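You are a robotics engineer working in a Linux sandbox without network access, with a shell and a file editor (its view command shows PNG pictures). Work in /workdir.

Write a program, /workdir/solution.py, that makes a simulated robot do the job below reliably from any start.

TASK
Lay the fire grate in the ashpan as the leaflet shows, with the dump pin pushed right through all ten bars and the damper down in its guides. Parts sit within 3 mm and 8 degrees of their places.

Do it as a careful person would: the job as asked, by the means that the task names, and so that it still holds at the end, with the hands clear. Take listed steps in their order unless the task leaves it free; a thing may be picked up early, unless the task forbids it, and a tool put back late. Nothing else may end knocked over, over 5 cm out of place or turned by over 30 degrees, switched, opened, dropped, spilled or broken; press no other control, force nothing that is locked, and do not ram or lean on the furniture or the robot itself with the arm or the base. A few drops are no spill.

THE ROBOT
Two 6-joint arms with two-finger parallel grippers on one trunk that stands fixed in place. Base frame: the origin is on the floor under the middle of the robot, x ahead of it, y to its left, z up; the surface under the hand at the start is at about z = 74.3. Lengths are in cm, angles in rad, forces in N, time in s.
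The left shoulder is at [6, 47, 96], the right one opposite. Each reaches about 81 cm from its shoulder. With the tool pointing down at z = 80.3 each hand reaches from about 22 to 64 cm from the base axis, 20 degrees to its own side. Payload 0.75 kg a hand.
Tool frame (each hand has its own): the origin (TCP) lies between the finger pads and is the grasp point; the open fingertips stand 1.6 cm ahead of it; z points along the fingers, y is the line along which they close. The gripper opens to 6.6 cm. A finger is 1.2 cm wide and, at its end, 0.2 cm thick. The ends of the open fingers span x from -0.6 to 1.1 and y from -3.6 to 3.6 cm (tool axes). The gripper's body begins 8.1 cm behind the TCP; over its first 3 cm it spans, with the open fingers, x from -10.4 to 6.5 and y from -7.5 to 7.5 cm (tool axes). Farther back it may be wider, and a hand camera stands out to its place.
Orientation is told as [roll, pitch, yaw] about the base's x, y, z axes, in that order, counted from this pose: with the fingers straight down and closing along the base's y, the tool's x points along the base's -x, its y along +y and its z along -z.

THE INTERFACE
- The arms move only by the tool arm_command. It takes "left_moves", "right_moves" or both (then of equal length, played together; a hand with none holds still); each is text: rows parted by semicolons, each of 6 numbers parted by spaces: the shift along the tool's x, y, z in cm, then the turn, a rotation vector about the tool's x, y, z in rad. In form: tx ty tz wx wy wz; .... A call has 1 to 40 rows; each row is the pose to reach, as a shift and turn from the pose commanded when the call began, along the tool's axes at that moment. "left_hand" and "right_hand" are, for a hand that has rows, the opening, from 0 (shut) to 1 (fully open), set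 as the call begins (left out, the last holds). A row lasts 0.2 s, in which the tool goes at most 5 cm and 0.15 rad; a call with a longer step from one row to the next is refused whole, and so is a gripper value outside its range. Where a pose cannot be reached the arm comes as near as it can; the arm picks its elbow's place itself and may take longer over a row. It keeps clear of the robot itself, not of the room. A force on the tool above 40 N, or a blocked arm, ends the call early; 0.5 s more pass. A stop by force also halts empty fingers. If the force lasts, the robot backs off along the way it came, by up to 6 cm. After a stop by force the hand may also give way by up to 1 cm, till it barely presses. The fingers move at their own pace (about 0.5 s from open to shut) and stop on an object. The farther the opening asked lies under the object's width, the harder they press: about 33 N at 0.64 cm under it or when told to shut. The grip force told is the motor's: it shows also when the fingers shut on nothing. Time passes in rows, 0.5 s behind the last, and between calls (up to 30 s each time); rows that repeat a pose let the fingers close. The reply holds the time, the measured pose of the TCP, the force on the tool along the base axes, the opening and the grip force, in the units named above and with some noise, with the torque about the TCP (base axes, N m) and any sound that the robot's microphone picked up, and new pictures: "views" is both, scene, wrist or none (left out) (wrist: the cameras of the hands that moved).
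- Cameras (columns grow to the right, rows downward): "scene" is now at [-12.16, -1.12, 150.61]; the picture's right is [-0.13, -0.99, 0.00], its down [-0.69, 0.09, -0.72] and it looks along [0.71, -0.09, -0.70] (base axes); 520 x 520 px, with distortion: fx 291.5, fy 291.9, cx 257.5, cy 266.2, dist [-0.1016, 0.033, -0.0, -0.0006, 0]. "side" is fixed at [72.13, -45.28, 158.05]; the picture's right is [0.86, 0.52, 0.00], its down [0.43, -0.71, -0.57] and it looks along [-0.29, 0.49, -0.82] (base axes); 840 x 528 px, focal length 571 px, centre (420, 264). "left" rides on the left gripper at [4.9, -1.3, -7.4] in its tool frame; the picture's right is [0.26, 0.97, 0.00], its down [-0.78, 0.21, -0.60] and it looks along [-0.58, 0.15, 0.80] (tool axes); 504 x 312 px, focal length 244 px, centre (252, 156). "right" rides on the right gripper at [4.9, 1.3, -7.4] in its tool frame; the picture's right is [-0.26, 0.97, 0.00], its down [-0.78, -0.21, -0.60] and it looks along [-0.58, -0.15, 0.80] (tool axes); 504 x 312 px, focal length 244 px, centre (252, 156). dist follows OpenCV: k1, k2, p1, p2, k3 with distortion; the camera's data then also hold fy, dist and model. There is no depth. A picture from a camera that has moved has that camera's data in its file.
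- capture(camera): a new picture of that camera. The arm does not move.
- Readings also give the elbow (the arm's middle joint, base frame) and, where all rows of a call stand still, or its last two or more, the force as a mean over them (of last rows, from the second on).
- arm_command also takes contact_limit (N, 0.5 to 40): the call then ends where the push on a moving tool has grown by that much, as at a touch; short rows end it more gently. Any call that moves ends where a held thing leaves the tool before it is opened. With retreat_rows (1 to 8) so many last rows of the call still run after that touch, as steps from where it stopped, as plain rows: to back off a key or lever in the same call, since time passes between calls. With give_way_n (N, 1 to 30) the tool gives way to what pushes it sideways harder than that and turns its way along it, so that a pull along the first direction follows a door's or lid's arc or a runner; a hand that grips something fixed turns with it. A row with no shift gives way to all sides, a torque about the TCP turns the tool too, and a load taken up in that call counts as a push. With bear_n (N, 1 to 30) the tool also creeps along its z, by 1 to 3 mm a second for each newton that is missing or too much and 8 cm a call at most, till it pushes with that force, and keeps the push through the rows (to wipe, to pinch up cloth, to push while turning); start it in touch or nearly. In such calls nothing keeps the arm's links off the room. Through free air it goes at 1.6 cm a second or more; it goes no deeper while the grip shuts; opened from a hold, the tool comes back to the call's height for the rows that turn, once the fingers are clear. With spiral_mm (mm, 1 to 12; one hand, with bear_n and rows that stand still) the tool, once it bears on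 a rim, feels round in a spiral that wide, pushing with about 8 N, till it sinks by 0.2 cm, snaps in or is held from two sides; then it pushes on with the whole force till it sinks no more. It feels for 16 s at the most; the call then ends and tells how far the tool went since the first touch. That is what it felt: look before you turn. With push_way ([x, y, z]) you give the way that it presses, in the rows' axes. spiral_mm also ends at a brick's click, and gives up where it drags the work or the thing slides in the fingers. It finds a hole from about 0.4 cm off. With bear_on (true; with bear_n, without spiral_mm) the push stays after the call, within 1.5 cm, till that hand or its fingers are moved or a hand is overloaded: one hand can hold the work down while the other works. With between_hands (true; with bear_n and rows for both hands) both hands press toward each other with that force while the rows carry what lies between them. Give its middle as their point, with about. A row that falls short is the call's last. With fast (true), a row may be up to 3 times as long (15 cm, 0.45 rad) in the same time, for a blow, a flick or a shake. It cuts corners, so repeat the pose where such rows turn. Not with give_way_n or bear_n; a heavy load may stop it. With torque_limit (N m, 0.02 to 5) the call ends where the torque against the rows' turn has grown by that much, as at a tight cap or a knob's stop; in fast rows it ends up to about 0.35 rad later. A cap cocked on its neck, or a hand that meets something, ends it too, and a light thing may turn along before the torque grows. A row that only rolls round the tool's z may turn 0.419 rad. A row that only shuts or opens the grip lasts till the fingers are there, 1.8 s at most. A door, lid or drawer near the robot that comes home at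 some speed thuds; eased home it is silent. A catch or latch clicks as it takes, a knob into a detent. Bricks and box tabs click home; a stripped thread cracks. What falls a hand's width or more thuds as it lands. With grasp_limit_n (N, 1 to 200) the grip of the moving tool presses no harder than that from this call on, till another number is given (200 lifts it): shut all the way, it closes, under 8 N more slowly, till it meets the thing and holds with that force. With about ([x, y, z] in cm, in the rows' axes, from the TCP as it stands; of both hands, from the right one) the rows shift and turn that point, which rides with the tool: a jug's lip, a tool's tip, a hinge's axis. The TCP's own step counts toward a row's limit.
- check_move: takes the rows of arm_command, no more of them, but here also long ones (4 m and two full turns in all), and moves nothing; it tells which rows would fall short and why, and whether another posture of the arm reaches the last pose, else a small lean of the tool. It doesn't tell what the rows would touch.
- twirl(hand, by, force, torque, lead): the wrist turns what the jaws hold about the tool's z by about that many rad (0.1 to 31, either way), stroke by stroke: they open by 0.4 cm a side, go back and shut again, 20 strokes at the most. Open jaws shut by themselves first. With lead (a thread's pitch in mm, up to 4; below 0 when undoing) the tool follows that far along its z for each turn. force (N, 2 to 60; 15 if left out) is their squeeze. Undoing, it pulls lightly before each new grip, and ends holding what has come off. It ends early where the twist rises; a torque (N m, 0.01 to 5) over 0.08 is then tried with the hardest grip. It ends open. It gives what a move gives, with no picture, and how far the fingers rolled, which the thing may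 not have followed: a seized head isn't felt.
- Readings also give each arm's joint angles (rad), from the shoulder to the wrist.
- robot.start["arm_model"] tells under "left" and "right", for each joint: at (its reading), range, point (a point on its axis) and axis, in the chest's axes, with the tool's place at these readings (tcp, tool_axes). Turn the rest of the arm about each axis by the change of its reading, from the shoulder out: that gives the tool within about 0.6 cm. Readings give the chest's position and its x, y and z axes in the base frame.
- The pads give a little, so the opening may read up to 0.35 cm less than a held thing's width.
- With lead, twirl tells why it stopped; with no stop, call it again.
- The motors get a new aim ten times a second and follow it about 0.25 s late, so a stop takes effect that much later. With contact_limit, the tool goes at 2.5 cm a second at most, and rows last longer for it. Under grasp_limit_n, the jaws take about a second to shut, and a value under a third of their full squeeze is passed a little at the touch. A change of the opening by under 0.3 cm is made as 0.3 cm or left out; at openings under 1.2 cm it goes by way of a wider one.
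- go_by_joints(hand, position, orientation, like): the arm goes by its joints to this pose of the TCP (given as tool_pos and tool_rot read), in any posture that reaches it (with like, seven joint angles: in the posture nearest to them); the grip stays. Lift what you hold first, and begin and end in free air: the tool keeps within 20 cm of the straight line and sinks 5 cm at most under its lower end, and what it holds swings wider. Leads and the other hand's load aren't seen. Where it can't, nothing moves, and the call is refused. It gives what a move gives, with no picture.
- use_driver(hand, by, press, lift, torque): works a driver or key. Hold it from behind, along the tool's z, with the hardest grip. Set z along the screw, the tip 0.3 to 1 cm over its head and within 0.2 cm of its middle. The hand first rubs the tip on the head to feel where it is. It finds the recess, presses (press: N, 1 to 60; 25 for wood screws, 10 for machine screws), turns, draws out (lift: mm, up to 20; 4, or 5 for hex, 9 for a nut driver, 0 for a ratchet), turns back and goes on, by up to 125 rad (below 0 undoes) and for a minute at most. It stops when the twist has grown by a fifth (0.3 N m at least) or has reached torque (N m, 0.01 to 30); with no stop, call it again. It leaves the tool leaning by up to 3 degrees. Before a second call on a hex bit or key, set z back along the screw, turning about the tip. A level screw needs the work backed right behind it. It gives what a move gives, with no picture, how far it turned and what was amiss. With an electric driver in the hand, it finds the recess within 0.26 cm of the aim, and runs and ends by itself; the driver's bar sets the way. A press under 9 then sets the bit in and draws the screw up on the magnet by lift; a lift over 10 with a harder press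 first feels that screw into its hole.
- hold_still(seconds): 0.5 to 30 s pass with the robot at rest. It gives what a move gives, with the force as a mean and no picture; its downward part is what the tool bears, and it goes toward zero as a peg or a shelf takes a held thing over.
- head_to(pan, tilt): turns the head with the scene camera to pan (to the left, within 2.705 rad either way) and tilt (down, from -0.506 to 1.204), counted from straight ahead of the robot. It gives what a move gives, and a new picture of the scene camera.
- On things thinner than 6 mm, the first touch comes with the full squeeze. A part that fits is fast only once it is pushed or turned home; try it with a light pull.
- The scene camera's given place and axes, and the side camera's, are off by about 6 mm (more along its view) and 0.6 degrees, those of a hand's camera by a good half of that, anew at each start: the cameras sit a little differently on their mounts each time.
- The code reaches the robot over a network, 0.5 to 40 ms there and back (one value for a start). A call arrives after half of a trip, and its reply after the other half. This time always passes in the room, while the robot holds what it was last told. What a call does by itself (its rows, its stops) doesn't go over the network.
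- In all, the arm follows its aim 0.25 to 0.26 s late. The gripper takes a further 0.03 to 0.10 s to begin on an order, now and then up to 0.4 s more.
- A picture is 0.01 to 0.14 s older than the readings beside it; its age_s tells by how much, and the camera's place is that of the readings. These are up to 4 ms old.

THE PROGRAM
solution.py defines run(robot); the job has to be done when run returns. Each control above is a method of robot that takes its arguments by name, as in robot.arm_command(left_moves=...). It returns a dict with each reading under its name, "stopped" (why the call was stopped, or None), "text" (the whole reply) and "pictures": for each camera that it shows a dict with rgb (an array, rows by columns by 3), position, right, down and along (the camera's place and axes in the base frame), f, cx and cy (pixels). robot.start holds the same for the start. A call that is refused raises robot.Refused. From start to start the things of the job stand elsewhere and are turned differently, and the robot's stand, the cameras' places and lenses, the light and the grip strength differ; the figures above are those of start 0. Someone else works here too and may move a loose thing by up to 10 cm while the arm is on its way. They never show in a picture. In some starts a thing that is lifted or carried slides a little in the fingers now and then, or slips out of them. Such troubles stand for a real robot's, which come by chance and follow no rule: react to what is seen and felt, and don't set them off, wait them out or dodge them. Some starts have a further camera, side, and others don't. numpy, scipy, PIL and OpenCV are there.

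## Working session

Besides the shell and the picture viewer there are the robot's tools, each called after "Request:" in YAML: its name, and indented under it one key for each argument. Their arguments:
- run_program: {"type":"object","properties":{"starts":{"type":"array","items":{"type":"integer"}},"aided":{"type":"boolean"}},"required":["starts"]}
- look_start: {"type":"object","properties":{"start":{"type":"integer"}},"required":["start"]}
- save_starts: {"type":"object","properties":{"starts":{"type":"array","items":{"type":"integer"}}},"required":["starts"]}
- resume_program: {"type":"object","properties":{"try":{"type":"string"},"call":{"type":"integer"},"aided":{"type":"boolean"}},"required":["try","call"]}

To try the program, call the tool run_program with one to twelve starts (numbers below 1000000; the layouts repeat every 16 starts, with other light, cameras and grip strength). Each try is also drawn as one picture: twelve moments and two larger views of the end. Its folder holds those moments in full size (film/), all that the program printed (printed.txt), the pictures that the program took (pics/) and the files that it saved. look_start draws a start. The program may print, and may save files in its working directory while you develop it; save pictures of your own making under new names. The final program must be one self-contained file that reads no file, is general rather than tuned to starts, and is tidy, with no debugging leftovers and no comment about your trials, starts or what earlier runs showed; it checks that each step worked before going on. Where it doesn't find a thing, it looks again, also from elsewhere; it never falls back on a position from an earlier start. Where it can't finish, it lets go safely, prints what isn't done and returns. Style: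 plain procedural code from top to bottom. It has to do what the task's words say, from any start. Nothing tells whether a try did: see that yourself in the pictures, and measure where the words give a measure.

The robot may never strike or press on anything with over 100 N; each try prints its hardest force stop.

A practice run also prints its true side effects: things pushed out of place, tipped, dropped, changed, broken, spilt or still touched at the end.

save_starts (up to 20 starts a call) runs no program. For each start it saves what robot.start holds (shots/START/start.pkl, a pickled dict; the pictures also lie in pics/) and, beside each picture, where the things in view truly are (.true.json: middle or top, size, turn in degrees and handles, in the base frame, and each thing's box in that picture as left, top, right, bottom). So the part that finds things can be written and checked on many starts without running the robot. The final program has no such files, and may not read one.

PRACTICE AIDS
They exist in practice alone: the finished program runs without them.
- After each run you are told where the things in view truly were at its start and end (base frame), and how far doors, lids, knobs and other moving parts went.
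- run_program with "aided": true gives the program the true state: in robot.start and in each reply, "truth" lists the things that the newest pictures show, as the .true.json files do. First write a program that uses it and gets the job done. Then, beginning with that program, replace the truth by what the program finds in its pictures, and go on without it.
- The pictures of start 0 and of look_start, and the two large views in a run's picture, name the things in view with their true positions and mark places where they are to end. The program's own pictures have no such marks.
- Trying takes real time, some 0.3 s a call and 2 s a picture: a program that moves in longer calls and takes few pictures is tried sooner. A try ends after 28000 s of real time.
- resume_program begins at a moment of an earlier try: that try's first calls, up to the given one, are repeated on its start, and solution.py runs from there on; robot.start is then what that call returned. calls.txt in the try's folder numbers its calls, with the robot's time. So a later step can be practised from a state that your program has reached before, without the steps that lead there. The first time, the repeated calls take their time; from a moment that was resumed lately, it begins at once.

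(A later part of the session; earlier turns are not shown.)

```bash
cd /workdir && cat src/d_vision.py src/e_setup.py
```

```text
# ---------------------------------------------------------------- seeing


def warmth(rgb):
    """How much redder than blue a colour is. Shade hardly changes that."""
    return 3 * (rgb[..., 0] - rgb[..., 2]) / (rgb.sum(-1) + 60)


def slopes_of(rgb):
    """The slopes of a picture's colours and warmth along its columns and rows, at three blurs."""
    rgb, slopes = rgb.astype(np.float32), {}
    for blur in (0.7, 1.5, 3.0):
        smooth = cv2.GaussianBlur(rgb, (0, 0), blur)
        light = cv2.GaussianBlur(rgb.mean(2), (0, 0), blur + 2)[..., None] + 15
        gain = np.float32(np.hypot(blur, 1) * 2.5 / 8)
        slopes[blur] = [gain * np.dstack([cv2.Sobel(smooth, -1, *way) / light,
                                          cv2.Sobel(warmth(smooth), -1, *way)])
                        for way in ((1, 0), (0, 1))]
    return slopes


def view_of(picture):
    axes = np.array([picture["right"], picture["down"], picture["along"]]).T
    return Record(rgb=picture["rgb"], slopes=slopes_of(picture["rgb"]), focal=picture["f"],
                  centre=np.array([picture["cx"], picture["cy"]]) - 0.5,
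                  size=np.array(picture["rgb"].shape[1::-1]),
                  told=pose(picture["position"], Rotation.from_matrix(axes).as_matrix()))


def project(view, points):
    return view.centre + view.focal * points[..., :2] / np.maximum(points[..., 2:], 1e-3)


def rays_through(view, pixels):
    return np.c_[(pixels - view.centre) / view.focal, np.ones(len(pixels))]


def cast(view, bodies, pixels):
    """What the pixels show of bodies (shape, pose in the camera): depth, body, stuff, normal."""
    rays = rays_through(view, pixels)
    depth, normal = np.full(len(rays), 1e3), np.zeros((len(rays), 3))
    owner, stuff = np.full(len(rays), -1), np.full(len(rays), STUFF["unknown"])
    for number, (shape, place) in enumerate(bodies):
        corners = apply(place, shape.corners)
        low, high = project(view, corners).min(1), project(view, corners).max(1)
        cut = corners[..., 2].min(1) < 0.3
        low[cut], high[cut] = -1e4, 1e4
        shown = np.nonzero((corners[..., 2].max(1) > 0.3) & (high > -9).all(1)
                           & (low < view.size + 9).all(1))[0]
        u, v = pixels[:, :1], pixels[:, 1:]
        ray, which = np.nonzero((u > low[shown, 0]) & (u < high[shown, 0])
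                                & (v > low[shown, 1]) & (v < high[shown, 1]))
        which = shown[which]
        normals = shape.planes[..., :3] @ place[:3, :3].T
        offsets = shape.planes[..., 3] - normals @ place[:3, 3]
        facing = np.einsum("ijk,ik->ij", normals[which], rays[ray])
        far = -offsets[which] / np.where(np.abs(facing) < 1e-9, 1e-9, facing)
        entries = np.where(facing < 0, far, -1e9)
        entry = entries.max(1)
        hit = np.nonzero((entry < np.where(facing < 0, 1e9, far).min(1)) & (entry > 0.3)
                         & (entry < depth[ray]))[0]
        hit = hit[np.argsort(-entry[hit])]
        depth[ray[hit]], owner[ray[hit]] = entry[hit], number
        stuff[ray[hit]] = shape.stuff[which[hit]]
        normal[ray[hit]] = normals[which[hit], entries[hit].argmax(1)]
    return depth, owner, stuff, normal


def edge_points(view, shape, place, spacing):
    """Points (camera frame) on the edges that face the camera, and their normals in the picture."""
    a, b = apply(place, shape.edges[:, 0]), apply(place, shape.edges[:, 1])
    faces = np.einsum("ijk,ik->ij", shape.edges[:, 2:] @ place[:3, :3].T, a)
    keep = (faces.min(1) < 0) & (np.maximum(a[:, 2], b[:, 2]) > 2)
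    a, b = a[keep], b[keep]
    for near, far in ((a, b), (b, a)):
        cut = near[:, 2] < 2
        near[cut] += (far - near)[cut] * ((2 - near[cut, 2]) / (far - near)[cut, 2])[:, None]
    run = project(view, b) - project(view, a)
    length = np.linalg.norm(run, axis=1)
    counts = np.where(length > 3, np.clip(np.round(length / spacing), 1, 600), 0).astype(int)
    edge = np.repeat(np.arange(len(a)), counts)
    share = (np.arange(len(edge)) - (np.cumsum(counts) - counts)[edge] + 0.5) / counts[edge]
    share = share * a[edge, 2] / (share * a[edge, 2] + (1 - share) * b[edge, 2])
    points = a[edge] + (b - a)[edge] * share[:, None]
    inside = ((project(view, points) > 2) & (project(view, points) < view.size - 3)).all(1)
    return points[inside], unit(run)[edge[inside]] @ np.array([[0, 1], [-1, 0]])


def outline(view, camera, bodies, wanted, spacing=5.0):
    """Samples of the wanted bodies' visible edges, with the contrast that each should show.
    It is left open (0) between faces of like brightness, and at faces that mirror: grazing ones,
    and bright steel near the hand."""
    bodies = [(shape, inverse(camera) @ place) for shape, place in bodies]
    found = [edge_points(view, *bodies[number], spacing) for number in wanted]
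    owner = np.repeat(wanted, [len(points) for points, _ in found])
    points, across = (np.vstack(part) for part in zip(*found))
    pixels = project(view, points)
    probes = np.vstack([pixels + across * step for step in (-0.05, 0.05, -1.2, 1.2, -3.5, 3.5)])
    depth, _, stuff, normal = (a.reshape(6, len(pixels), *a.shape[1:])
                               for a in cast(view, bodies, probes))
    lit = np.clip(normal @ camera[2, :3], 0, 1)[..., None] ** 1.5
    colour = PALETTE[stuff, 0] * lit + PALETTE[stuff, 1] * (1 - lit)
    close, contrast = (2 * (colour[k + 1] - colour[k])
                       / (colour[k + 1] + colour[k]).mean(1, keepdims=True) for k in (0, 2))
    step = np.abs(depth[0] - depth[1]) > 0.3
    crease = ~step & (stuff[0] == stuff[1])
    hidden = (depth[:2].min(0) < points[:, 2] - 0.08) | (
        (stuff == STUFF["robot"]) & (depth < points[:, 2] + 1)).any(0)
    mirrors = (np.abs((normal[2:4] * unit(points)).sum(2)) < 0.2) | (
        (stuff[2:4] == STUFF["bearer"]) & (depth[2:4] < 14))
    plain = ~(mirrors | (stuff[2:4] == STUFF["unknown"])).any(0)
    sure = ((contrast * close).sum(1) > 0.03) & plain & (
        (np.abs(contrast.mean(1)) > np.where(crease, 0.3, 0.54)) | (np.ptp(contrast, axis=1) > 0.6))
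    alone = (np.abs(colour[:2] - colour[2:4]).max((0, 2)) < 10) & (
        step | (np.linalg.norm(close, axis=1) > 0.2))
    warmer = warmth(colour[3]) - warmth(colour[2])
    tint = np.sign(warmer) * (np.abs(warmer) > 0.18) * plain
    keep = ~hidden & (sure | alone)
    return Record(view=view, camera=camera, owner=owner[keep], points=points[keep],
                  pixels=pixels[keep], across=across[keep], sides=stuff[2:, keep],
                  contrast=np.c_[unit(contrast) * sure[:, None], tint][keep])


def pixel_motion(marks):
    """How the samples' pixels move with a twist of the samples in the kit's frame."""
    x, y, z = marks.points.T
    by_shift = np.array([[1 / z, 0 * z, -x / z ** 2], [0 * z, 1 / z, -y / z ** 2]])
    by_shift = marks.view.focal * by_shift.transpose(2, 0, 1) @ marks.camera[:3, :3].T
    by_turn = np.cross(apply(marks.camera, marks.points)[:, None], by_shift)
    return np.concatenate([by_shift, by_turn], 2)


def edge_motion(marks):
    """How far each sample moves across its edge with a twist."""
    return np.einsum("ij,ijk->ik", marks.across, pixel_motion(marks))


def rise_at(view, blur, pixels, across, contrast, method=cv2.INTER_LINEAR):
    """How well the picture shows each sample's edge, at each of its trial pixels."""
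    du, dv = (cv2.remap(image, np.float32(pixels), None, method) for image in view.slopes[blur])
    slope = du * np.float32(across[:, None, :1]) + dv * np.float32(across[:, None, 1:])
    tinted, slope = slope[..., 3] * np.float32(contrast[:, 3:]), slope[..., :3]
    rise, either = (slope @ np.float32(contrast[:, :3, None]))[..., 0], ~contrast[:, :3].any(1)
    rise[either] = 0.8 * np.sqrt(np.einsum("ijk,ijk->ij", slope[either], slope[either])) - 0.08
    return np.where(tinted > 0.1, np.maximum(rise, tinted), rise)


def find_edges(marks, reach):
    """For each sample the offset of the best edge of its contrast, and that edge's weight."""
    steps = np.arange(-reach - 1, reach + 1.01, 0.5)
    rise = rise_at(marks.view, 0.7, marks.pixels[:, None] + marks.across[:, None] * steps[:, None],
                   marks.across, marks.contrast, cv2.INTER_CUBIC)
    before, here, after = rise[:, :-2], rise[:, 1:-1], rise[:, 2:]
    weight = np.where((here >= before) & (here > after) & (here > 0.08),
                      here / (np.abs(here) + 0.3), 0)
    best = np.arange(len(rise)), (weight * np.exp(-0.5 * (steps[1:-1] / reach) ** 2)).argmax(1)
    bow = np.minimum((before - 2 * here + after)[best], -1e-6)
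    offset = steps[1:-1][best[1]] + 0.25 * (before - after)[best] / bow
    return np.where(weight[best] > 0, offset, 0), weight[best]


def best_twist(job, outlines, covariance):
    """Try many twists of the outlines' samples, narrowing in on the one that lays them on edges."""
    def score_of(tries, blur):
        score = -0.004 * (tries ** 2).sum(1)
        for marks, some, motion in zip(outlines, chosen, motions):
            pixels = marks.pixels[some, None] + tries @ motion.transpose(0, 2, 1)
            rise = rise_at(marks.view, blur, pixels, marks.across[some], marks.contrast[some])
            score = score + (rise / (np.abs(rise) + 0.3)).sum(0) / total
        return score

    root = np.linalg.cholesky(covariance + 1e-10 * np.eye(6))
    chosen = [job.dice.permutation(len(marks.pixels))[:300 // len(outlines)] for marks in outlines]
    motions = [pixel_motion(marks)[some] @ root for marks, some in zip(outlines, chosen)]
    total = sum(map(len, chosen))
    sway = sum(np.einsum("ijk,ijl->kl", motion, motion) for motion in motions) / total
    rounds = [(3.0, 1500), (3.0, 700)] if np.trace(sway) > 30 else []
    rounds += [(1.5, 600), (1.5, 400), (1.5, 300)]
    tries = job.dice.normal(size=(rounds[0][1], 6))
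    for number, (blur, count) in enumerate(rounds):
        tries[-1] = 0
        best = tries[np.argsort(-score_of(tries, blur))[:20]]
        step = blur * (1.2 if number < len(rounds) - 2 else 0.6)
        narrow = np.linalg.inv(np.linalg.cholesky(2 * sway / step ** 2 + 6 * np.eye(6)))
        parents = best[(job.dice.random(count) ** 2 * 20).astype(int)]
        tries = np.vstack([best, parents + job.dice.normal(size=(count, 6)) @ narrow])
    return root @ best[0]


def finger_outline(view, arm):
    bodies = finger_bodies(inverse(arm.mount), view.opening)
    points, across = map(np.vstack, zip(*(edge_points(view, *body, 4.0) for body in bodies)))
    pixels = project(view, points)
    left, right = (cast(view, bodies, pixels + across * step)[1] for step in (-1.5, 1.5))
    keep = ((left < 0) != (right < 0)) & (apply(arm.mount, points)[:, 2] > -3)
    return Record(view=view, camera=arm.mount, points=points[keep], pixels=pixels[keep],
                  across=(across * np.where(left < 0, -1, 1)[:, None])[keep],
                  contrast=unit(np.tile([1, 1, 1, 0], (keep.sum(), 1))))


def calibrate_mount(job, arm, views):
    """Find the camera's true place on the hand from the outlines of the open fingers."""
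    told = arm.mount
    lightest = Record(**vars(views[0]))
    lightest.slopes = slopes_of(np.max([view.rgb for view in views], 0))
    for shift in (0.45, 0.25, 0.1):
        about = twists(arm.mount[:3, 3], arm.mount[:3, :3])
        twist = best_twist(job, [finger_outline(lightest, arm)],
                           about @ spread((shift, shift, 2 * shift), 0.002) @ about.T)
        arm.mount = nudged(arm.mount, -twists(-arm.mount[:3, 3]) @ twist)
    for reach in (8, 6, 3, 3):
        firmness = np.linalg.inv(spread(0.5, 0.006))
        pull = firmness @ between(arm.mount, told)
        for view in views:
            marks = finger_outline(view, arm)
            offset, found = find_edges(marks, reach)
            effect = -edge_motion(marks) @ twists(arm.mount[:3, 3])
            weight = 0.05 * found / (1 + (3 * offset / reach) ** 2)
            firmness = firmness + effect.T @ (effect * weight[:, None])
            pull = pull + effect.T @ (weight * offset)
        arm.mount = nudged(arm.mount, np.linalg.solve(firmness, pull))
    offset, found = find_edges(finger_outline(lightest, arm), 3)
    return np.mean((found > 0) & (np.abs(offset) < 2))


# ---------------------------------------------------------------- keeping track

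SEEN = 0.5  # the share of a part's edges that must show where they are expected
DISCREDITED = -25  # a part counts as gone when so many more of its edges failed to show than did
IN_HAND_DRIFT = spread((0.03, 0.008, 0.03), (0.003, 0.008, 0.003))
PUSHED = spread((0.5, 0.5, 0), (0, 0, 0.04))


def carrier_pose(job, thing):
    """The pose of what the part is told relative to: a hand, the pan or the board."""
    if thing.on is None:
        return np.eye(4)
    return place_of(job, thing.on) if thing.on is job.pan else tool_pose(thing.on)


def own_pose(thing):
    """The part's pose relative to its carrier."""
    return nudged(thing.pose, thing.errors)


def place_of(job, thing):
    return carrier_pose(job, thing) @ own_pose(thing)


def located(job):
    """The parts whose places are known."""
    return [t for t in job.things if not (t.lost or t.on is job.pan and job.pan.lost)]


def set_place(job, thing, place, on, covariance):
    """Begin a part's estimate anew."""
    thing.on, thing.lost, thing.credit = on, False, 0
    thing.pose, thing.errors[:] = inverse(carrier_pose(job, thing)) @ place, 0
    job.covariance[thing.slot], job.covariance[:, thing.slot] = 0, 0
    loosen(job, thing, covariance)


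def loosen(job, thing, covariance):
    """Add doubt along the carrier's axes. A held part turns about the fingertips."""
    about = twists(TIP - thing.pose[:3, 3]) if thing.on in job.arms else np.eye(6)
    job.covariance[thing.slot, thing.slot] += about @ covariance @ about.T


def fade_rest(job, arm, step):
    kept = 0.9 * np.exp(-np.linalg.norm(step * (1, 1, 1, 15, 15, 15)) / 10)
    slot = slice(arm.slot.start + REST.start, arm.slot.stop)
    job.errors[slot] *= kept
    job.covariance[slot] *= kept
    job.covariance[:, slot] *= kept
    job.covariance[slot, slot] += REST_SPREAD * (1 - kept ** 2)


def state_twists(job, item):
    """How each number in the filter moves an arm's hand or a part."""
    result = np.zeros((6, len(job.errors)))
    if item in job.arms:
        result[:, item.slot] = error_twists(item, item.joints)
        return result
    if item.on is not None:
        result = state_twists(job, item.on)
    result[:, item.slot] = twists(place_of(job, item)[:3, 3], carrier_pose(job, item)[:3, :3])
    return result


def finger_bodies(tool, opening):
    return [(FINGERS[side], tool @ pose(Y * side * opening / 2)) for side in BOTH]


def hand_bodies(arm, tool, opening):
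    return finger_bodies(tool, opening) + [(HANDS[arm.side], tool)]


def arm_bodies(arm, joints=None):
    joints = arm.joints if joints is None else joints
    forearm = wrist_frames(arm, joints)[0] @ forward(arm, joints + arm.errors[BEND])[2]
    return hand_bodies(arm, tool_pose(arm, joints), arm.opening) + [(FOREARM, forearm)]


def other(job, arm):
    return job.arms[arm is job.arms[0]]


def scene_bodies(job, arm, things):
    """The board, the given parts, and what else may hide them or lie behind them."""
    return ([(SHAPES["board"], np.eye(4))] + [(t.shape, place_of(job, t)) for t in things]
            + [(GROUND, np.eye(4))] + finger_bodies(tool_pose(arm), arm.opening)
            + arm_bodies(other(job, arm)))


def snap(job, arm):
    view = view_of(job.robot.capture(camera=arm.name)["pictures"][arm.name])
    view.arm, view.joints, view.opening, view.taken = arm, arm.joints, arm.opening, False
    return view


def expected_outline(job, view, things, group, spacing):
    """The outline of a group of the parts (0: the board) as the filter expects it in a view."""
    camera = camera_pose(view.arm, view.arm.joints)
    return outline(view, camera, scene_bodies(job, view.arm, things), group, spacing)


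def pull_in(job, views, things, group, moves, covariance):
    """Shift the estimates so that the group's outlines lie on edges. A far shift is taken only
    if the outlines then lie clearly better than after a near one."""
    def outlines():
        found = [expected_outline(job, view, things, group, 4.0) for view in views]
        return [marks for marks in found if len(marks.pixels)]

    def agreement(twist):
        job.errors[:] = start + gain @ twist
        edges = [find_edges(marks, 2) for marks in outlines()]
        met = sum(np.sum((found > 0) & (np.abs(offset) < 1.3)) for offset, found in edges)
        return met / (5 + sum(len(found) for _, found in edges))

    start, expected = job.errors.copy(), outlines()
    if sum(len(marks.pixels) for marks in expected) < 20:
        return
    uncertain = moves @ covariance @ moves.T + 1e-10 * np.eye(6)
    gain = covariance @ moves.T @ np.linalg.inv(uncertain)
    twist = best_twist(job, expected, uncertain)
    motion = np.vstack([edge_motion(marks) for marks in expected])
    if np.mean((motion @ twist) ** 2) > 4:
        near = best_twist(job, expected, np.linalg.inv(np.linalg.inv(uncertain)
                                                       + 4 * motion.T @ motion / len(motion)))
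        if agreement(twist) < agreement(near) + 0.06:
            twist = near
    job.errors[:] = start + gain @ twist


def fit_edges(job, views, things, trusted, expected):
    """Refine all estimates on the trusted outlines. Gives the new covariance, and for each view
    and body how many samples were to show and how many did."""
    prior, bodies = np.linalg.inv(job.covariance), len(things) + 1
    for reach in (4, 3, 2):
        moves = np.array([np.zeros((6, len(job.errors)))] + [state_twists(job, t) for t in things])
        rows = [(np.zeros((0, len(job.errors))), np.zeros(0), np.zeros(0), np.zeros(0, int))]
        for number, view in enumerate(views):
            marks = expected_outline(job, view, things, range(bodies), 5.0)
            if len(marks.pixels):
                relative = (moves - state_twists(job, view.arm))[marks.owner]
                rows.append((np.einsum("ik,ikn->in", edge_motion(marks), relative),
                             *find_edges(marks, reach), number * bodies + marks.owner))
        effect, offset, found, owner = map(np.concatenate, zip(*rows))
        step = np.zeros(len(job.errors))
        for _ in range(4):
            astray = 3.5 * (offset - effect @ step) / reach
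            weight = 0.3 * found * trusted.flat[owner] / (1 + astray ** 2)
            firmness = prior + effect.T @ (effect * weight[:, None])
            pull = effect.T @ (weight * offset) + prior @ (expected - job.errors)
            step = np.linalg.solve(firmness, pull)
        job.errors += step
    met = (found > 0) & (np.abs(offset - effect @ step) < 1.3)
    return np.linalg.inv(firmness), *(np.bincount(owner, counted, trusted.size).reshape(-1, bodies)
                                      for counted in (None, met))


def update(job, views):
    """Update the filter from hand cameras' pictures that were taken as the arms now stand, and
    note how well each part showed."""
    expected, things = job.errors.copy(), located(job)
    job.covariance += job.board_drift
    for thing in job.things:
        thing.shown = thing.share = 0
        loosen(job, thing, IN_HAND_DRIFT if thing.on in job.arms else spread(0.008, 0.0008))
    sway = [np.trace(job.covariance[t.slot, t.slot] * (1, 1, 1, 36, 36, 36)) ** 0.5 for t in things]
    loose = [t for t, amount in zip(things, sway) if amount > 0.15 or t.on in job.arms]
    firm = [0] + [k + 1 for k, t in enumerate(things) if t not in loose and t.on not in loose]
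    for view in views:
        pull_in(job, [view], things, firm, -state_twists(job, view.arm), 2 * job.covariance)
    for thing in loose:
        own = np.zeros(len(job.errors))
        own[thing.slot] = 1
        group = [k + 1 for k, t in enumerate(things) if t is thing or t.on is thing]
        pull_in(job, views, things, group, state_twists(job, thing) * own,
                2 * job.covariance * np.outer(own, own))
    trusted = np.ones((len(views), len(things) + 1), bool)
    covariance, shown, met = fit_edges(job, views, things, trusted, expected)
    trusted = met >= SEEN * shown
    taken = (met * trusted).sum(1) >= np.maximum(25, 0.35 * shown.sum(1))
    if not (trusted.all() and taken.all()):
        covariance = fit_edges(job, views, things, trusted & taken[:, None], expected)[0]
    job.covariance = (covariance + covariance.T) / 2
    for number, thing in enumerate(things, 1):
        thing.shown = shown[:, number].sum()
        thing.share = met[:, number].sum() / max(thing.shown, 1)
        thing.credit = min(thing.credit + (met - SEEN * shown)[taken, number].sum(), 30)
    for view, good in zip(views, taken):
        arm, view.taken = view.arm, good
        view.camera, view.partner = camera_pose(arm, arm.joints), tool_pose(other(job, arm))
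        view.robot = finger_bodies(tool_pose(arm), arm.opening) + arm_bodies(other(job, arm))


def absorb(job, views):
    """Update the filter. If the pan and what lies in it don't show where they were, see whether
    they show clearly better a little way off."""
    def grate_share(more):
        job.errors[:], job.covariance = errors, covariance.copy()
        for thing, credit in zip(job.things, credits):
            thing.credit = credit
        loosen(job, job.pan, more * PUSHED)
        update(job, views)
        grate = [t for t in job.things if t is job.pan or t.on is job.pan]
        return (20 + sum(t.share * t.shown for t in grate)) / (20 + sum(t.shown for t in grate))

    errors, covariance, credits = job.errors.copy(), job.covariance, [t.credit for t in job.things]
    share = grate_share(0)
    if share < SEEN + 0.05 and grate_share(1) < max(share + 0.2, SEEN + 0.15):
        grate_share(0)
        job.pan.credit -= 30 * (share < SEEN - 0.1)


# ---------------------------------------------------------------- setting up

# Where the board's holders would keep each kind of part. The cameras check every one.
HOLDERS = dict(pan=[pose()], bearer=[pose((12.5, y, 1.9)) for y in (-13.5, 13.5)],
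               bar=[pose((0, y, 1.2)) for y in BAR_HOLDERS], pin=[pose((-12.6, 13.5, 1.7))],
               damper=[pose((-11.55, -15, 2.2), turn(-0.035 * Y))])
BOARD_TOP = 75.5


def new_job(robot):
    job = Record(robot=robot, arms=[], things=[], dice=np.random.default_rng(0),
                 errors=np.zeros(138), covariance=np.zeros((138, 138)))
    for number, (name, side) in enumerate((("right", 1), ("left", -1))):
        model, slot = robot.start["arm_model"][name], slice(24 * number, 24 * number + 24)
        root = np.array(robot.start["chest position"]) + model["point"][1]
        job.arms.append(Record(name=name, side=side, root=root, slot=slot, errors=job.errors[slot],
                               limits=np.array(model["range"], float)[JOINTS], halted=False))
        job.covariance[slot, slot] = block_diag(
            np.diag([0.012, 0.008, 0.008, 0.035, 0.025, 0.06]) ** 2, spread(0.5, 0.005),
            spread(0.15, 0.005), REST_SPREAD)
    take_readings(job, robot.start)
    for arm in job.arms:
        told = view_of(robot.start["pictures"][arm.name]).told
        arm.mount = inverse(pose(arm.root) @ forward(arm, arm.joints)[0]) @ told
    for kind, places in HOLDERS.items():
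        for place in places:
            first = 48 + 6 * len(job.things)
            thing = Record(name=f"{kind} {len(job.things)}", kind=kind, shape=SHAPES[kind],
                           slot=slice(first, first + 6), errors=job.errors[first:first + 6],
                           shown=0, share=0, failures=0, missed=[], missing=False)
            job.things.append(thing)
            set_place(job, thing, place, None, spread(0.06, 0.006))
    job.pan = job.things[0]
    return job


def find_board(picture):
    """The board's pose in the base frame: where the most bare wood fills its outline."""
    xs, ys = np.arange(10, 100, 0.5), np.arange(-60, 60, 0.5)
    points = np.array([(x, y, BOARD_TOP) for x in xs for y in ys])
    axes = np.array([picture["right"], picture["down"], picture["along"]])
    lens = np.array([[picture["f"], 0, picture["cx"] - 0.5],
                     [0, picture.get("fy", picture["f"]), picture["cy"] - 0.5], [0, 0, 1]])
    pixels = cv2.projectPoints((points - picture["position"]) @ axes.T, 0 * X, 0 * X, lens,
                               np.array(picture.get("dist", np.zeros(5)), float))[0]
    plan = cv2.remap(picture["rgb"], pixels.reshape(len(xs), len(ys), 2).astype(np.float32), None,
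                     cv2.INTER_LINEAR).astype(np.float32) + 8
    red, green, blue = plan.transpose(2, 0, 1)
    wood = np.float32((red > 1.15 * blue) & (red < 2.2 * blue) & (green > 0.76 * red)
                      & (green < 1.02 * red) & (red > 70))
    best = (0, None)
    grid = np.stack(np.meshgrid(*[np.arange(-38, 38.1, 0.5)] * 2, indexing="ij"), 2)
    for yaw in np.arange(-0.6, 0.61, 0.02):
        outside = (np.abs(grid @ turn(Z * yaw)[:2, :2]) - (16, 27)).max(2)
        rim = np.float32(np.clip(-outside, -0.5, 0.5) * (np.abs(outside) < 3))
        score = cv2.filter2D(wood, -1, rim / rim.clip(0).sum(), borderType=cv2.BORDER_CONSTANT)
        row, column = np.unravel_index(score.argmax(), score.shape)
        if score.max() > best[0]:
            best = score.max(), pose((xs[row], ys[column], BOARD_TOP), turn(Z * yaw))
    return best[1] if best[0] > 0.35 else None


def place_kit(job, board):
    """Tell the arms' places in the kit's frame. What is wrong in the board's pose moves both."""
    moves = np.zeros((len(job.errors), 6))
    for arm in job.arms:
        arm.shoulder = inverse(board) @ pose(arm.root)
        moves[arm.slot][SHOULDER] = twists(-arm.shoulder[:3, 3])
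    job.covariance += moves @ np.diag([1.2, 1.0, 0.3, 0.002, 0.002, 0.015]) ** 2 @ moves.T
    job.board = board
    job.board_drift = moves @ np.diag([0.012, 0.012, 0, 0, 0, 0.0004]) ** 2 @ moves.T
```

```bash
cd /workdir && cat src/f_clear.py src/fb_find.py
```

```text
# ---------------------------------------------------------------- keeping clear

CARRIED = spread((0.3, 0.01, 0.3), (0.005, 0.05, 0.005))  # how a part may slide between the pads


def distance_to(shape, points, reach):
    """The points' least distance from the shape (below 0 inside it), or reach if that is less."""
    margin = max(reach, 0)
    points = points[(np.abs(points - shape.middle) < shape.half + margin).all(1)]
    point, which = np.nonzero(((points[:, None] > shape.low - margin)
                               & (points[:, None] < shape.high + margin)).all(2))
    planes = shape.planes[which]
    beyond = np.einsum("ijk,ik->ij", planes[..., :3], points[point]) + planes[..., 3]
    return beyond.max(1).min(initial=reach)


def gap(these, those, reach):
    """The least distance between two lists of bodies, or reach if that is less."""
    def bounds(bodies):
        return (np.array([apply(place, shape.middle) for shape, place in bodies]),
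                np.array([np.abs(place[:3, :3]) @ shape.half for shape, place in bodies]))

    (here, this_half), (there, that_half) = bounds(these), bounds(those)
    apart = (np.abs(here[:, None] - there) - this_half[:, None] - that_half).max(2)
    for i, j in np.argwhere(apart < reach):
        (this, this_place), (that, that_place) = these[i], those[j]
        relative = inverse(that_place) @ this_place
        reach = distance_to(that, apply(relative, this.dots), reach)
        reach = distance_to(this, apply(inverse(relative), that.dots), reach)
    return reach


def obstacles(job, without=None):
    """Everything that stands still, but for one part."""
    return ([(shape, np.eye(4)) for shape in (SHAPES["board"], GROUND, SURROUNDINGS)]
            + [(STAND, inverse(job.board))]
            + [(t.shape, place_of(job, t)) for t in located(job)
               if t is not without and t.on not in job.arms])


def load_of(job, arm):
    return next((thing for thing in job.things if thing.on is arm), None)


def laden_bodies(job, arm, joints):
    load = load_of(job, arm)
    return arm_bodies(arm, joints) + (
        [(load.shape, tool_pose(arm, joints) @ own_pose(load))] if load else [])


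def joint_path(arm, stops):
    """Rows of at most about 2.5 cm and 0.1 rad through these joint angles."""
    path = []
    for start, end in zip(stops, stops[1:]):
        poses = [forward(arm, joints)[0] for joints in np.linspace(start, end, 7)]
        count = max(rows_for(6 * between(a, b), 2.5) for a, b in zip(poses, poses[1:]))
        path += list(np.linspace(start, end, count + 1)[1:]) if (start != end).any() else []
    return path


def lifted(joints, angle):
    """The arm swung up at its shoulder, the hand's lean kept as far as the wrist allows."""
    return joints + angle * np.array([0, -1, 0, 0, np.cos(joints[3]) * (joints[4] < 1.7), 0])


def departures(start, end):
    """The ways to set out. In a stretched arm the friction of shoulder and elbow, turning against
    each other, reads as the force limit. So it had better swing up first and bend after."""
    bend = min(end[2], 0.9) - start[2]
    if bend < 0.05:
        return [[start]]
    up = lifted(start, 0.6 * bend)
    return [[start, up, up + bend * np.array([0, 0.05, 1, 0, -np.cos(up[3]), 0])], [start]]


def route(job, arm, end):
    """A clear path to these joint angles, over the top if need be, or None."""
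    start, partner = arm.joints, other(job, arm)
    around = obstacles(job) + laden_bodies(job, partner, partner.joints)
    rooms = [0.7 * max(gap(laden_bodies(job, arm, joints), around, 2), 0.1) - 0.25
             for joints in (start, end)]

    def clear(joints):
        need = min(margin, *(room + 4 * np.linalg.norm(joints - stop)
                             for room, stop in zip(rooms, (start, end))))
        return gap(laden_bodies(job, arm, joints), around, need) >= need

    swings = sorted(product((0, 0.04, 0.09, 0.16, 0.28), repeat=2), key=sum)
    for first, margin in product(departures(start, end), (2.0, 1.0)):
        ways = [[lifted(first[-1], up), lifted(end, down)] for up, down in swings]
        ways += [[lifted(first[-1], up), (start + end + bulge * parked(arm)) / (2 + bulge),
                  lifted(end, up)] for bulge in (1, 3, 20) for up in (0, 0.09, 0.2)]
        for stops in ways:
            path = joint_path(arm, [*first, *stops, end])
            if all(map(clear, path[2::3])) and all(map(clear, path)):
                return path
    return None


def parked(arm):
    return backward(arm, pose((21, 7 * arm.side, 6), FINGERS_DOWN))


def go_to(job, arm, end, opening=None):
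    """Travel to these joint angles. False if there is no way or the arm was stopped."""
    partner = other(job, arm)
    arm.opening = opening or arm.opening
    path = route(job, arm, end)
    crowded = gap(laden_bodies(job, arm, end), arm_bodies(partner), 2) < 2
    if (path is None or crowded) and not load_of(job, partner):
        follow(job, partner, route(job, partner, parked(partner)) or [])
        path = route(job, arm, end)
    arrived = path is not None and follow(job, arm, path, opening)
    if load_of(job, arm):
        loosen(job, load_of(job, arm), CARRIED)
    return arrived


def travel(job, arm, goal, opening=None):
    return go_to(job, arm, joints_for(arm, goal), opening)


def park(job, arm):
    return np.abs(arm.joints - parked(arm)).max() < 0.1 or go_to(job, arm, parked(arm))


def vantage(job, arm, target, wish, distance, around, room=2.5):
    """A clear pose from which the hand's camera sees the target, looking about along wish."""
    sight = unit(TIP + 0.5 * X - arm.mount[:3, 3])
    choices = []
    for yaw, pitch, roll in product(np.arange(-12, 12) * np.pi / 12, np.arange(-2, 5) * 0.25,
                                    (-0.5, -0.25, 0, 0.25, 0.5)):
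        axes = turn(Z * yaw) @ turn(-Y * pitch) @ turn(X * roll) @ FINGERS_DOWN
        astray = np.linalg.norm(axes @ sight - unit(np.array(wish, float)))
        if astray < 0.9:
            tool = pose(target - axes @ (sight * distance + arm.mount[:3, 3]), axes)
            cost = 3 * astray + 0.5 * abs(roll) + 0.2 * abs(yaw) + strain(arm, tool)
            choices.append((cost, len(choices), tool))
    for cost, _, tool in sorted(choices):
        if cost < np.inf and gap(hand_bodies(arm, tool, FULL_OPENING), around, room) >= room:
            return tool
    return None


def look_at(job, arm, target, wish, distance, around=(), room=2.5):
    """Bring the open hand's camera to see the target. Gives the picture, or None."""
    partner = other(job, arm)
    around = [*around, *obstacles(job), *laden_bodies(job, partner, partner.joints)]
    tool = vantage(job, arm, np.array(target, float), wish, distance, around, room)
    if tool is None or not travel(job, arm, tool, FULL_OPENING):
        return None
    return snap(job, arm)


# ---------------------------------------------------------------- finding a part anew

WAYS = 12  # the directions that lines in a picture are sorted into
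FLIPS = [turned(axis * np.pi) for axis in (0 * X, X, Y, Z)]


def way_of(run):
    return np.arctan2(run[..., 1], run[..., 0]) * (WAYS / np.pi)


def pixel_index(view, pixels):
    """The rows and columns of these pixels, and which of them lie in the picture."""
    whole = np.clip(pixels + 0.5, 0, view.size - 1).astype(int)
    return whole[..., 1], whole[..., 0], ((pixels > 1) & (pixels < view.size - 2)).all(-1)


def line_distances(view, pixels, runs):
    """For each direction, every pixel's distance from those of the points that run that way."""
    maps = np.full((WAYS, *view.size[::-1]), 255, np.uint8)
    rows, columns, _ = pixel_index(view, pixels)
    for step in (0, 1):
        maps[np.floor(way_of(runs) + step).astype(int) % WAYS, rows, columns] = 0
    return np.array([cv2.distanceTransform(one, cv2.DIST_L2, 5) for one in maps]).clip(0, 30)


def find_novel_lines(view, known):
    """Note in the view how deep the known bodies lie, and the lines and the bits of edges that
    they don't explain."""
    def novel(pixels, runs):
        rows, columns, _ = pixel_index(view, pixels)
        return ~view.explained[np.round(way_of(runs)).astype(int) % WAYS, rows, columns]

    bodies = [(shape, inverse(view.camera) @ place) for shape, place in known + view.robot]
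    grid = np.mgrid[1:view.size[1]:3, 1:view.size[0]:3][::-1].transpose(1, 2, 0)
    depth, _, stuff, _ = cast(view, bodies, grid.reshape(-1, 2))
    depth = np.where(stuff == STUFF["robot"], depth - 1, depth).reshape(grid.shape[:2])
    view.depth = cv2.resize(depth, tuple(view.size), interpolation=cv2.INTER_NEAREST)
    points, across = map(np.vstack, zip(*(edge_points(view, *body, 2.0) for body in bodies)))
    shown = cast(view, bodies, project(view, points))[0] > points[:, 2] - 0.3
    view.explained = line_distances(view, project(view, points[shown]),
                                    across[shown, ::-1] * (1, -1)) < 2
    du, dv = (np.int16(1000 * slope[..., :3].mean(2)) for slope in view.slopes[0.7])
    bits = np.nonzero(cv2.Canny(du, dv, 120, 200, L2gradient=True))
    view.lines, pixels, runs = [], [np.c_[bits[::-1]]], [np.c_[-dv[bits], du[bits]]]
    found = [cv2.createLineSegmentDetector(cv2.LSD_REFINE_STD, 0.8, 0.6, 1.3).detect(tone)[0]
             for tone in cv2.split(np.uint8(np.sqrt(view.rgb / 255) * 255))]
    for start, end in (one.reshape(2, 2) for lines in found if lines is not None for one in lines):
        pixels.append(np.linspace(start, end, int(np.linalg.norm(end - start)) + 2))
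        runs.append(np.tile(end - start, (len(pixels[-1]), 1)))
        fresh = pixels[-1][novel(pixels[-1], runs[-1])]
        view.lines += [fresh[[0, -1]]] if len(fresh) > 18 else []
    pixels, runs = np.vstack(pixels), np.vstack(runs)
    fresh = novel(pixels, runs)
    view.novel = np.uint8(8 * line_distances(view, pixels[fresh], runs[fresh]))


def line_evidence(view, points, runs, blur):
    """What the view says for (up to 0.6) or against (down to -0.4) edges through these points."""
    points, runs = (points - view.camera[:3, 3]) @ view.camera[:3, :3], runs @ view.camera[:3, :3]
    rows, columns, inside = pixel_index(view, project(view, points))
    ways = np.round(way_of(runs * points[..., 2:] - points * runs[..., 2:])).astype(int) % WAYS
    nearness = np.exp(-0.5 * (view.novel[ways, rows, columns] / np.float32(8 * blur)) ** 2)
    in_sight = inside & (points[..., 2] < view.depth[rows, columns] + 0.6)
    return np.where(view.explained[ways, rows, columns], 0.0, nearness - 0.4) * in_sight


def lines_in_space(views, centre, longest):
    """Lift the pictures' novel lines to the heights at which the other pictures show them too."""
    levels = np.arange(max(centre[2] - 8, -2), centre[2] + 8, 0.3)
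    first, second = np.indices((len(levels),) * 2).reshape(2, -1)
    found = []
    for view in views:
        for line in view.lines:
            rays, eye = rays_through(view, line) @ view.camera[:3, :3].T, view.camera[:3, 3]
            depths = (levels - eye[2]) / np.minimum(rays[:, 2:], -0.01)
            ends = eye + rays[:, None] * depths[..., None]
            starts, runs = ends[0, first], ends[1, second] - ends[0, first]
            length = np.linalg.norm(runs, axis=1)
            middles = (starts + runs / 2)[:, :2]
            fits = ((np.linalg.norm(middles - centre[:2], axis=1) < 16) & (middles[:, 0] < 22)
                    & (length < longest + 1.5) & (length > 1.8))
            if fits.any():
                starts, runs = starts[fits], runs[fits]
                points = starts[:, None] + runs[:, None] * np.linspace(0.05, 0.95, 8)[:, None]
                score = sum(line_evidence(v, points, runs[:, None], 1.5).mean(1) for v in views)
                best = (score - 0.3 * np.abs(runs[:, 2]) / length[fits]).argmax()
                found.append((score[best] * length[fits][best], starts[best], runs[best]))
    kept = []
    for _, start, run in sorted(found, key=lambda line: -line[0]):
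        if len(kept) < 40 and all(
                np.linalg.norm(np.cross([start - a, start + run - a], unit(b))) > 0.4
                or abs((start + run / 2 - a - b / 2) @ unit(b)) > 3 for a, b in kept):
            kept.append((start, run))
    return kept


def edge_samples(shape, count=110):
    """Points along a shape's outer edges, and past the ends of its longest, where none may run."""
    starts, runs = shape.edges[:, 0], shape.edges[:, 1] - shape.edges[:, 0]
    lengths = np.linalg.norm(runs, axis=1)
    along = (np.arange(count) + 0.5) / count * lengths.sum()
    edge = np.searchsorted(np.cumsum(lengths), along)
    share = (np.cumsum(lengths)[edge] - along) / lengths[edge]
    long = np.nonzero(lengths > 0.7 * lengths.max())[0]
    long = long[::1 + len(long) // 8]
    beyond = np.r_[-1.5 / lengths[long], 1 + 1.5 / lengths[long]]
    edge, share = np.r_[edge, long, long], np.r_[share, beyond]
    points = starts[edge] + runs[edge] * share[:, None]
    depth = (shape.planes[..., :3] @ points.T + shape.planes[..., 3:]).max(1)
    keep = (depth < 0.01).sum(0) < 2
    weight = np.r_[np.full(count, lengths.sum() / count), np.full(len(beyond), -1.5)]
    return Record(points=points[keep], runs=runs[edge][keep], normals=shape.edges[edge][keep, 2:],
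                  weight=weight[keep], long=shape.edges[long, :2])


def line_score(views, samples, places, blur):
    """How well the novel lines bear out each of these poses."""
    places = np.float32(places)
    axes, origins = places[:, :3, :3].transpose(0, 2, 1), places[:, None, :3, 3]
    points, runs = np.float32(samples.points) @ axes + origins, np.float32(samples.runs) @ axes
    sharp = (samples.normals[:, 0] * samples.normals[:, 1]).sum(1) < 0.4
    score = 0
    for view in views:
        eyes = (axes @ (view.camera[:3, 3] - origins[:, 0])[..., None])[..., 0]
        one, two = (eyes @ normals.T > (normals * samples.points).sum(1)
                    for normals in samples.normals.transpose(1, 0, 2))
        evidence = line_evidence(view, points, runs, blur)
        evidence = np.where(samples.weight < 0, evidence.clip(0), evidence)
        score = score + (evidence * ((one ^ two) + 0.5 * (one & two & sharp))) @ samples.weight
    return score


def frame_along(start, run):
    across = unit(np.cross(run, (0.3, 0.2, 1)))
    return pose(start, np.c_[unit(run), across, np.cross(unit(run), across)])


def poses_along(shape, start, run):
    """The poses that lay one of the shape's long edges along a line in space."""
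    rolls = np.array([turned(X * angle) for angle in np.arange(20) * np.pi / 10])
    return np.vstack([frame_along(start + run * share, run) @ rolls
                      @ inverse(frame_along(a + (b - a) * share, b - a))
                      for edge in edge_samples(shape).long for a, b in (edge, edge[::-1])
                      for share in (0, 0.5, 1)])


def poses_in_pinch(thing, angle):
    """The poses of a held part that has swung by about this angle and slid between the pads."""
    slips = product(np.arange(-3, 3.1, 0.4), np.arange(-1.2, 3, 0.4), (-0.06, 0, 0.06))
    slips = np.array([pose(TIP + (x, 0, z), turn(Y * (angle + more))) for x, z, more in slips])
    return tool_pose(thing.on) @ slips @ pose(-TIP) @ own_pose(thing)


def jiggled(job, views, shape, places, sizes):
    """The best score and pose to be had by jiggling the best of the poses, in rounds of these
    sizes, and most of all along and about the part's length."""
    samples, length = edge_samples(shape), np.eye(3)[shape.half.argmax()]
    for size in sizes:
        score = line_score(views, samples, places, min(1.5 + 1.5 * size, 3))
        steps = size * (job.dice.normal(size=(200, 2, 3)) * [[0.15], [0.03]]
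                        + job.dice.normal(size=(200, 2, 1)) * length * [[0.7], [0.15]])
        steps[::25] = 0
        pivots, turns = job.dice.choice(samples.points, 200), Rotation.from_rotvec(steps[:, 1])
        nudges = np.tile(np.eye(4), (200, 1, 1))
        nudges[:, :3, :3] = turns.as_matrix()
        nudges[:, :3, 3] = steps[:, 0] + pivots - turns.apply(pivots)
        places = np.repeat(places[np.argsort(-score)[:8]], 25, 0) @ nudges
    return score.max(), places[0]


def likely_poses(job, views, shape, bunches, support):
    """The few poses, from among bunches of them, that fit best and lie near a support."""
    def differs(place, one):
        return all(np.linalg.norm(between(place @ flip, one) * (1, 1, 1, 3, 3, 3)) > 1
                   for flip in FLIPS)

    found = [jiggled(job, views, shape, places, (1, 0.7, 0.5, 0.3, 0.2, 0)) for places in bunches]
    kept = []
    for _, place in sorted(found, key=lambda pair: -pair[0]):
        if (len(kept) < 6 and abs(gap([(shape, place)], support, 2)) < 1.5
                and all(differs(place, one) for one in kept)):
            kept.append(place)
    sizes = (2, 1, 0.5, 0.3, 2, 1, 0.5, 0.3, 2, 0.5, 0.3, 0.2, 0.1, 0)
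    return [jiggled(job, views, shape, np.array([place] * 8), sizes)[1] for place in kept]


def off_colour(view, marks, shape):
    """For each edge sample, whether the part's face beside it shows a quite different hue."""
    wrong = np.zeros(len(marks.pixels), bool)
    for near, far, step in zip(marks.sides[:2], marks.sides[2:], (-2.3, 2.3)):
        rows, columns, _ = pixel_index(view, marks.pixels + marks.across * step)
        hue = unit(view.rgb[rows, columns] + 5.0) - unit(PALETTE[near, 0])
        wrong |= (near == far) & np.isin(near, shape.stuff) & (np.linalg.norm(hue, axis=1) > 0.25)
    return wrong


def fit_alone(job, views, thing, place, known):
    """Lay the outline of a part, and of what lies in it, on the pictures' edges, and score it."""
    shape, contents = thing.shape, [t for t in job.things if t.on is thing]
    for reach in (5, 3, 2, 2):
        firmness, pull, score, shown = np.linalg.inv(spread(0.4, 0.08)), 0, 0, 0
        own = [(shape, place)] + [(t.shape, place @ own_pose(t)) for t in contents]
        for view in views:
            marks = outline(view, view.camera, own + known + view.robot, range(len(own)), 3.0)
            if len(marks.pixels):
                offset, found = find_edges(marks, reach)
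                effect = edge_motion(marks) @ twists(place[:3, 3])
                weight = 0.3 * found / (1 + (3 * offset / reach) ** 2)
                firmness = firmness + effect.T @ (effect * weight[:, None])
                pull = pull + effect.T @ (weight * offset)
                rows, columns, _ = pixel_index(view, marks.pixels)
                ways = np.round(way_of(marks.across) + WAYS / 2).astype(int) % WAYS
                fit = (found > 0) * (0.6 + found) / 1.3 * np.exp(-0.5 * (offset / 1.0) ** 2) - 0.45
                fit = np.where(view.explained[ways, rows, columns], fit.clip(None, 0), fit)
                score += fit.sum() - 0.7 * off_colour(view, marks, shape).sum()
                shown += len(fit)
        place = nudged(place, np.linalg.solve(firmness, pull + np.zeros(6)))
    return Record(place=place, score=score, shown=shown)


def keep_pace(view, arm):
    """A waiting arm creeps. Shift an earlier picture's place along with what that arm holds."""
    crept, view.partner = tool_pose(arm) @ inverse(view.partner), tool_pose(arm)
    view.camera, view.robot = crept @ view.camera, [(s, crept @ place) for s, place in view.robot]


def best_pose(job, views, thing, centre, guesses):
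    """The lost part's likeliest pose round the centre, as these pictures show it, or None.
    It has to touch the things that are known, and not to sink into them."""
    known = [(SHAPES["board"], np.eye(4)), (GROUND, np.eye(4))] + [
        (t.shape, place_of(job, t)) for t in located(job)]
    for view in views:
        if thing.on in job.arms:
            keep_pace(view, thing.on)
        find_novel_lines(view, known)
    lines = lines_in_space(views, centre, 2 * thing.shape.half.max())
    support, bunches = known, [poses_along(thing.shape, *line) for line in lines]
    if thing.on in job.arms:
        support = finger_bodies(tool_pose(thing.on), thing.on.opening)
        bunches += [poses_in_pinch(thing, angle) for angle in np.arange(-1.62, 1.7, 0.18)]
    fits = [fit_alone(job, views, thing, place, known)
            for place in guesses + likely_poses(job, views, thing.shape, bunches, support)]
    fits += [fit_alone(job, views, thing, fit.place @ flip, known)
             for fit in sorted(fits, key=lambda fit: -fit.score)[:2] for flip in FLIPS[1:]]
    for fit in fits:
        fit.gap = gap([(thing.shape, fit.place)], support, 1.0)
        fit.score *= np.clip(1.2 - 0.7 * abs(fit.gap), 0, 1) * (abs(fit.gap) < 0.8)
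    return max((fit for fit in fits if fit.score > 10), key=lambda fit: fit.score, default=None)


UNKNOWN_ROOM = [(shape_of([box((-20, 20), (-32, 32), (-2, 6.5), "unknown")], 2.0), np.eye(4))]


def views_round(job, target, distance, count):
    """Pictures of a place from several sides, taken by the nearer hand that is free."""
    arm = min((arm for arm in job.arms if not load_of(job, arm)),
              key=lambda arm: np.linalg.norm(arm.shoulder[:3, 3] - target))
    out = unit((target - arm.shoulder[:3, 3]) * (1, 1, 0))
    sideways = np.cross(Z, out)
    wishes = [0.4 * out + 0.7 * sideways, 0.4 * out - 0.7 * sideways, 1.1 * out, -0.2 * out]
    views = []
    for wish in wishes[:count]:
        view = look_at(job, arm, target, wish - Z, distance, UNKNOWN_ROOM)
        if view:
            absorb(job, [view])
            views.append(view)
    return views


def search(job, thing):
    """Find a lost part, in its hand or near where it was, or else anywhere about the board."""
    last, held = place_of(job, thing), thing.on in job.arms
    others = [np.array([x, y, 1.0]) for x in (-12, 9) for y in (-22, 0, 22)]
    others.sort(key=lambda centre: np.linalg.norm(centre - last[:3, 3]))
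    seats = [place_of(job, job.pan) @ seat for seat in SEATS.get(thing.kind, [])]
    guesses = [last] + [place for place in HOLDERS[thing.kind] + seats
                        if np.linalg.norm(between(last, place)[:2]) < 7 and not held]
    for centre in [last[:3, 3]] if held else [last[:3, 3] * (1, 1, 0) + 2 * Z] + others:
        views = views_round(job, centre, 27, 4)
        fit = best_pose(job, views, thing, centre, guesses) if len(views) > 1 else None
        if fit:
            views += views_round(job, fit.place[:3, 3], 20, 3)
            fit = best_pose(job, views, thing, fit.place[:3, 3], [fit.place])
        if fit and fit.score > max(50, 0.12 * fit.shown):
            set_place(job, thing, fit.place, thing.on if held else None, spread(0.08, 0.015))
            return True
    return False
```

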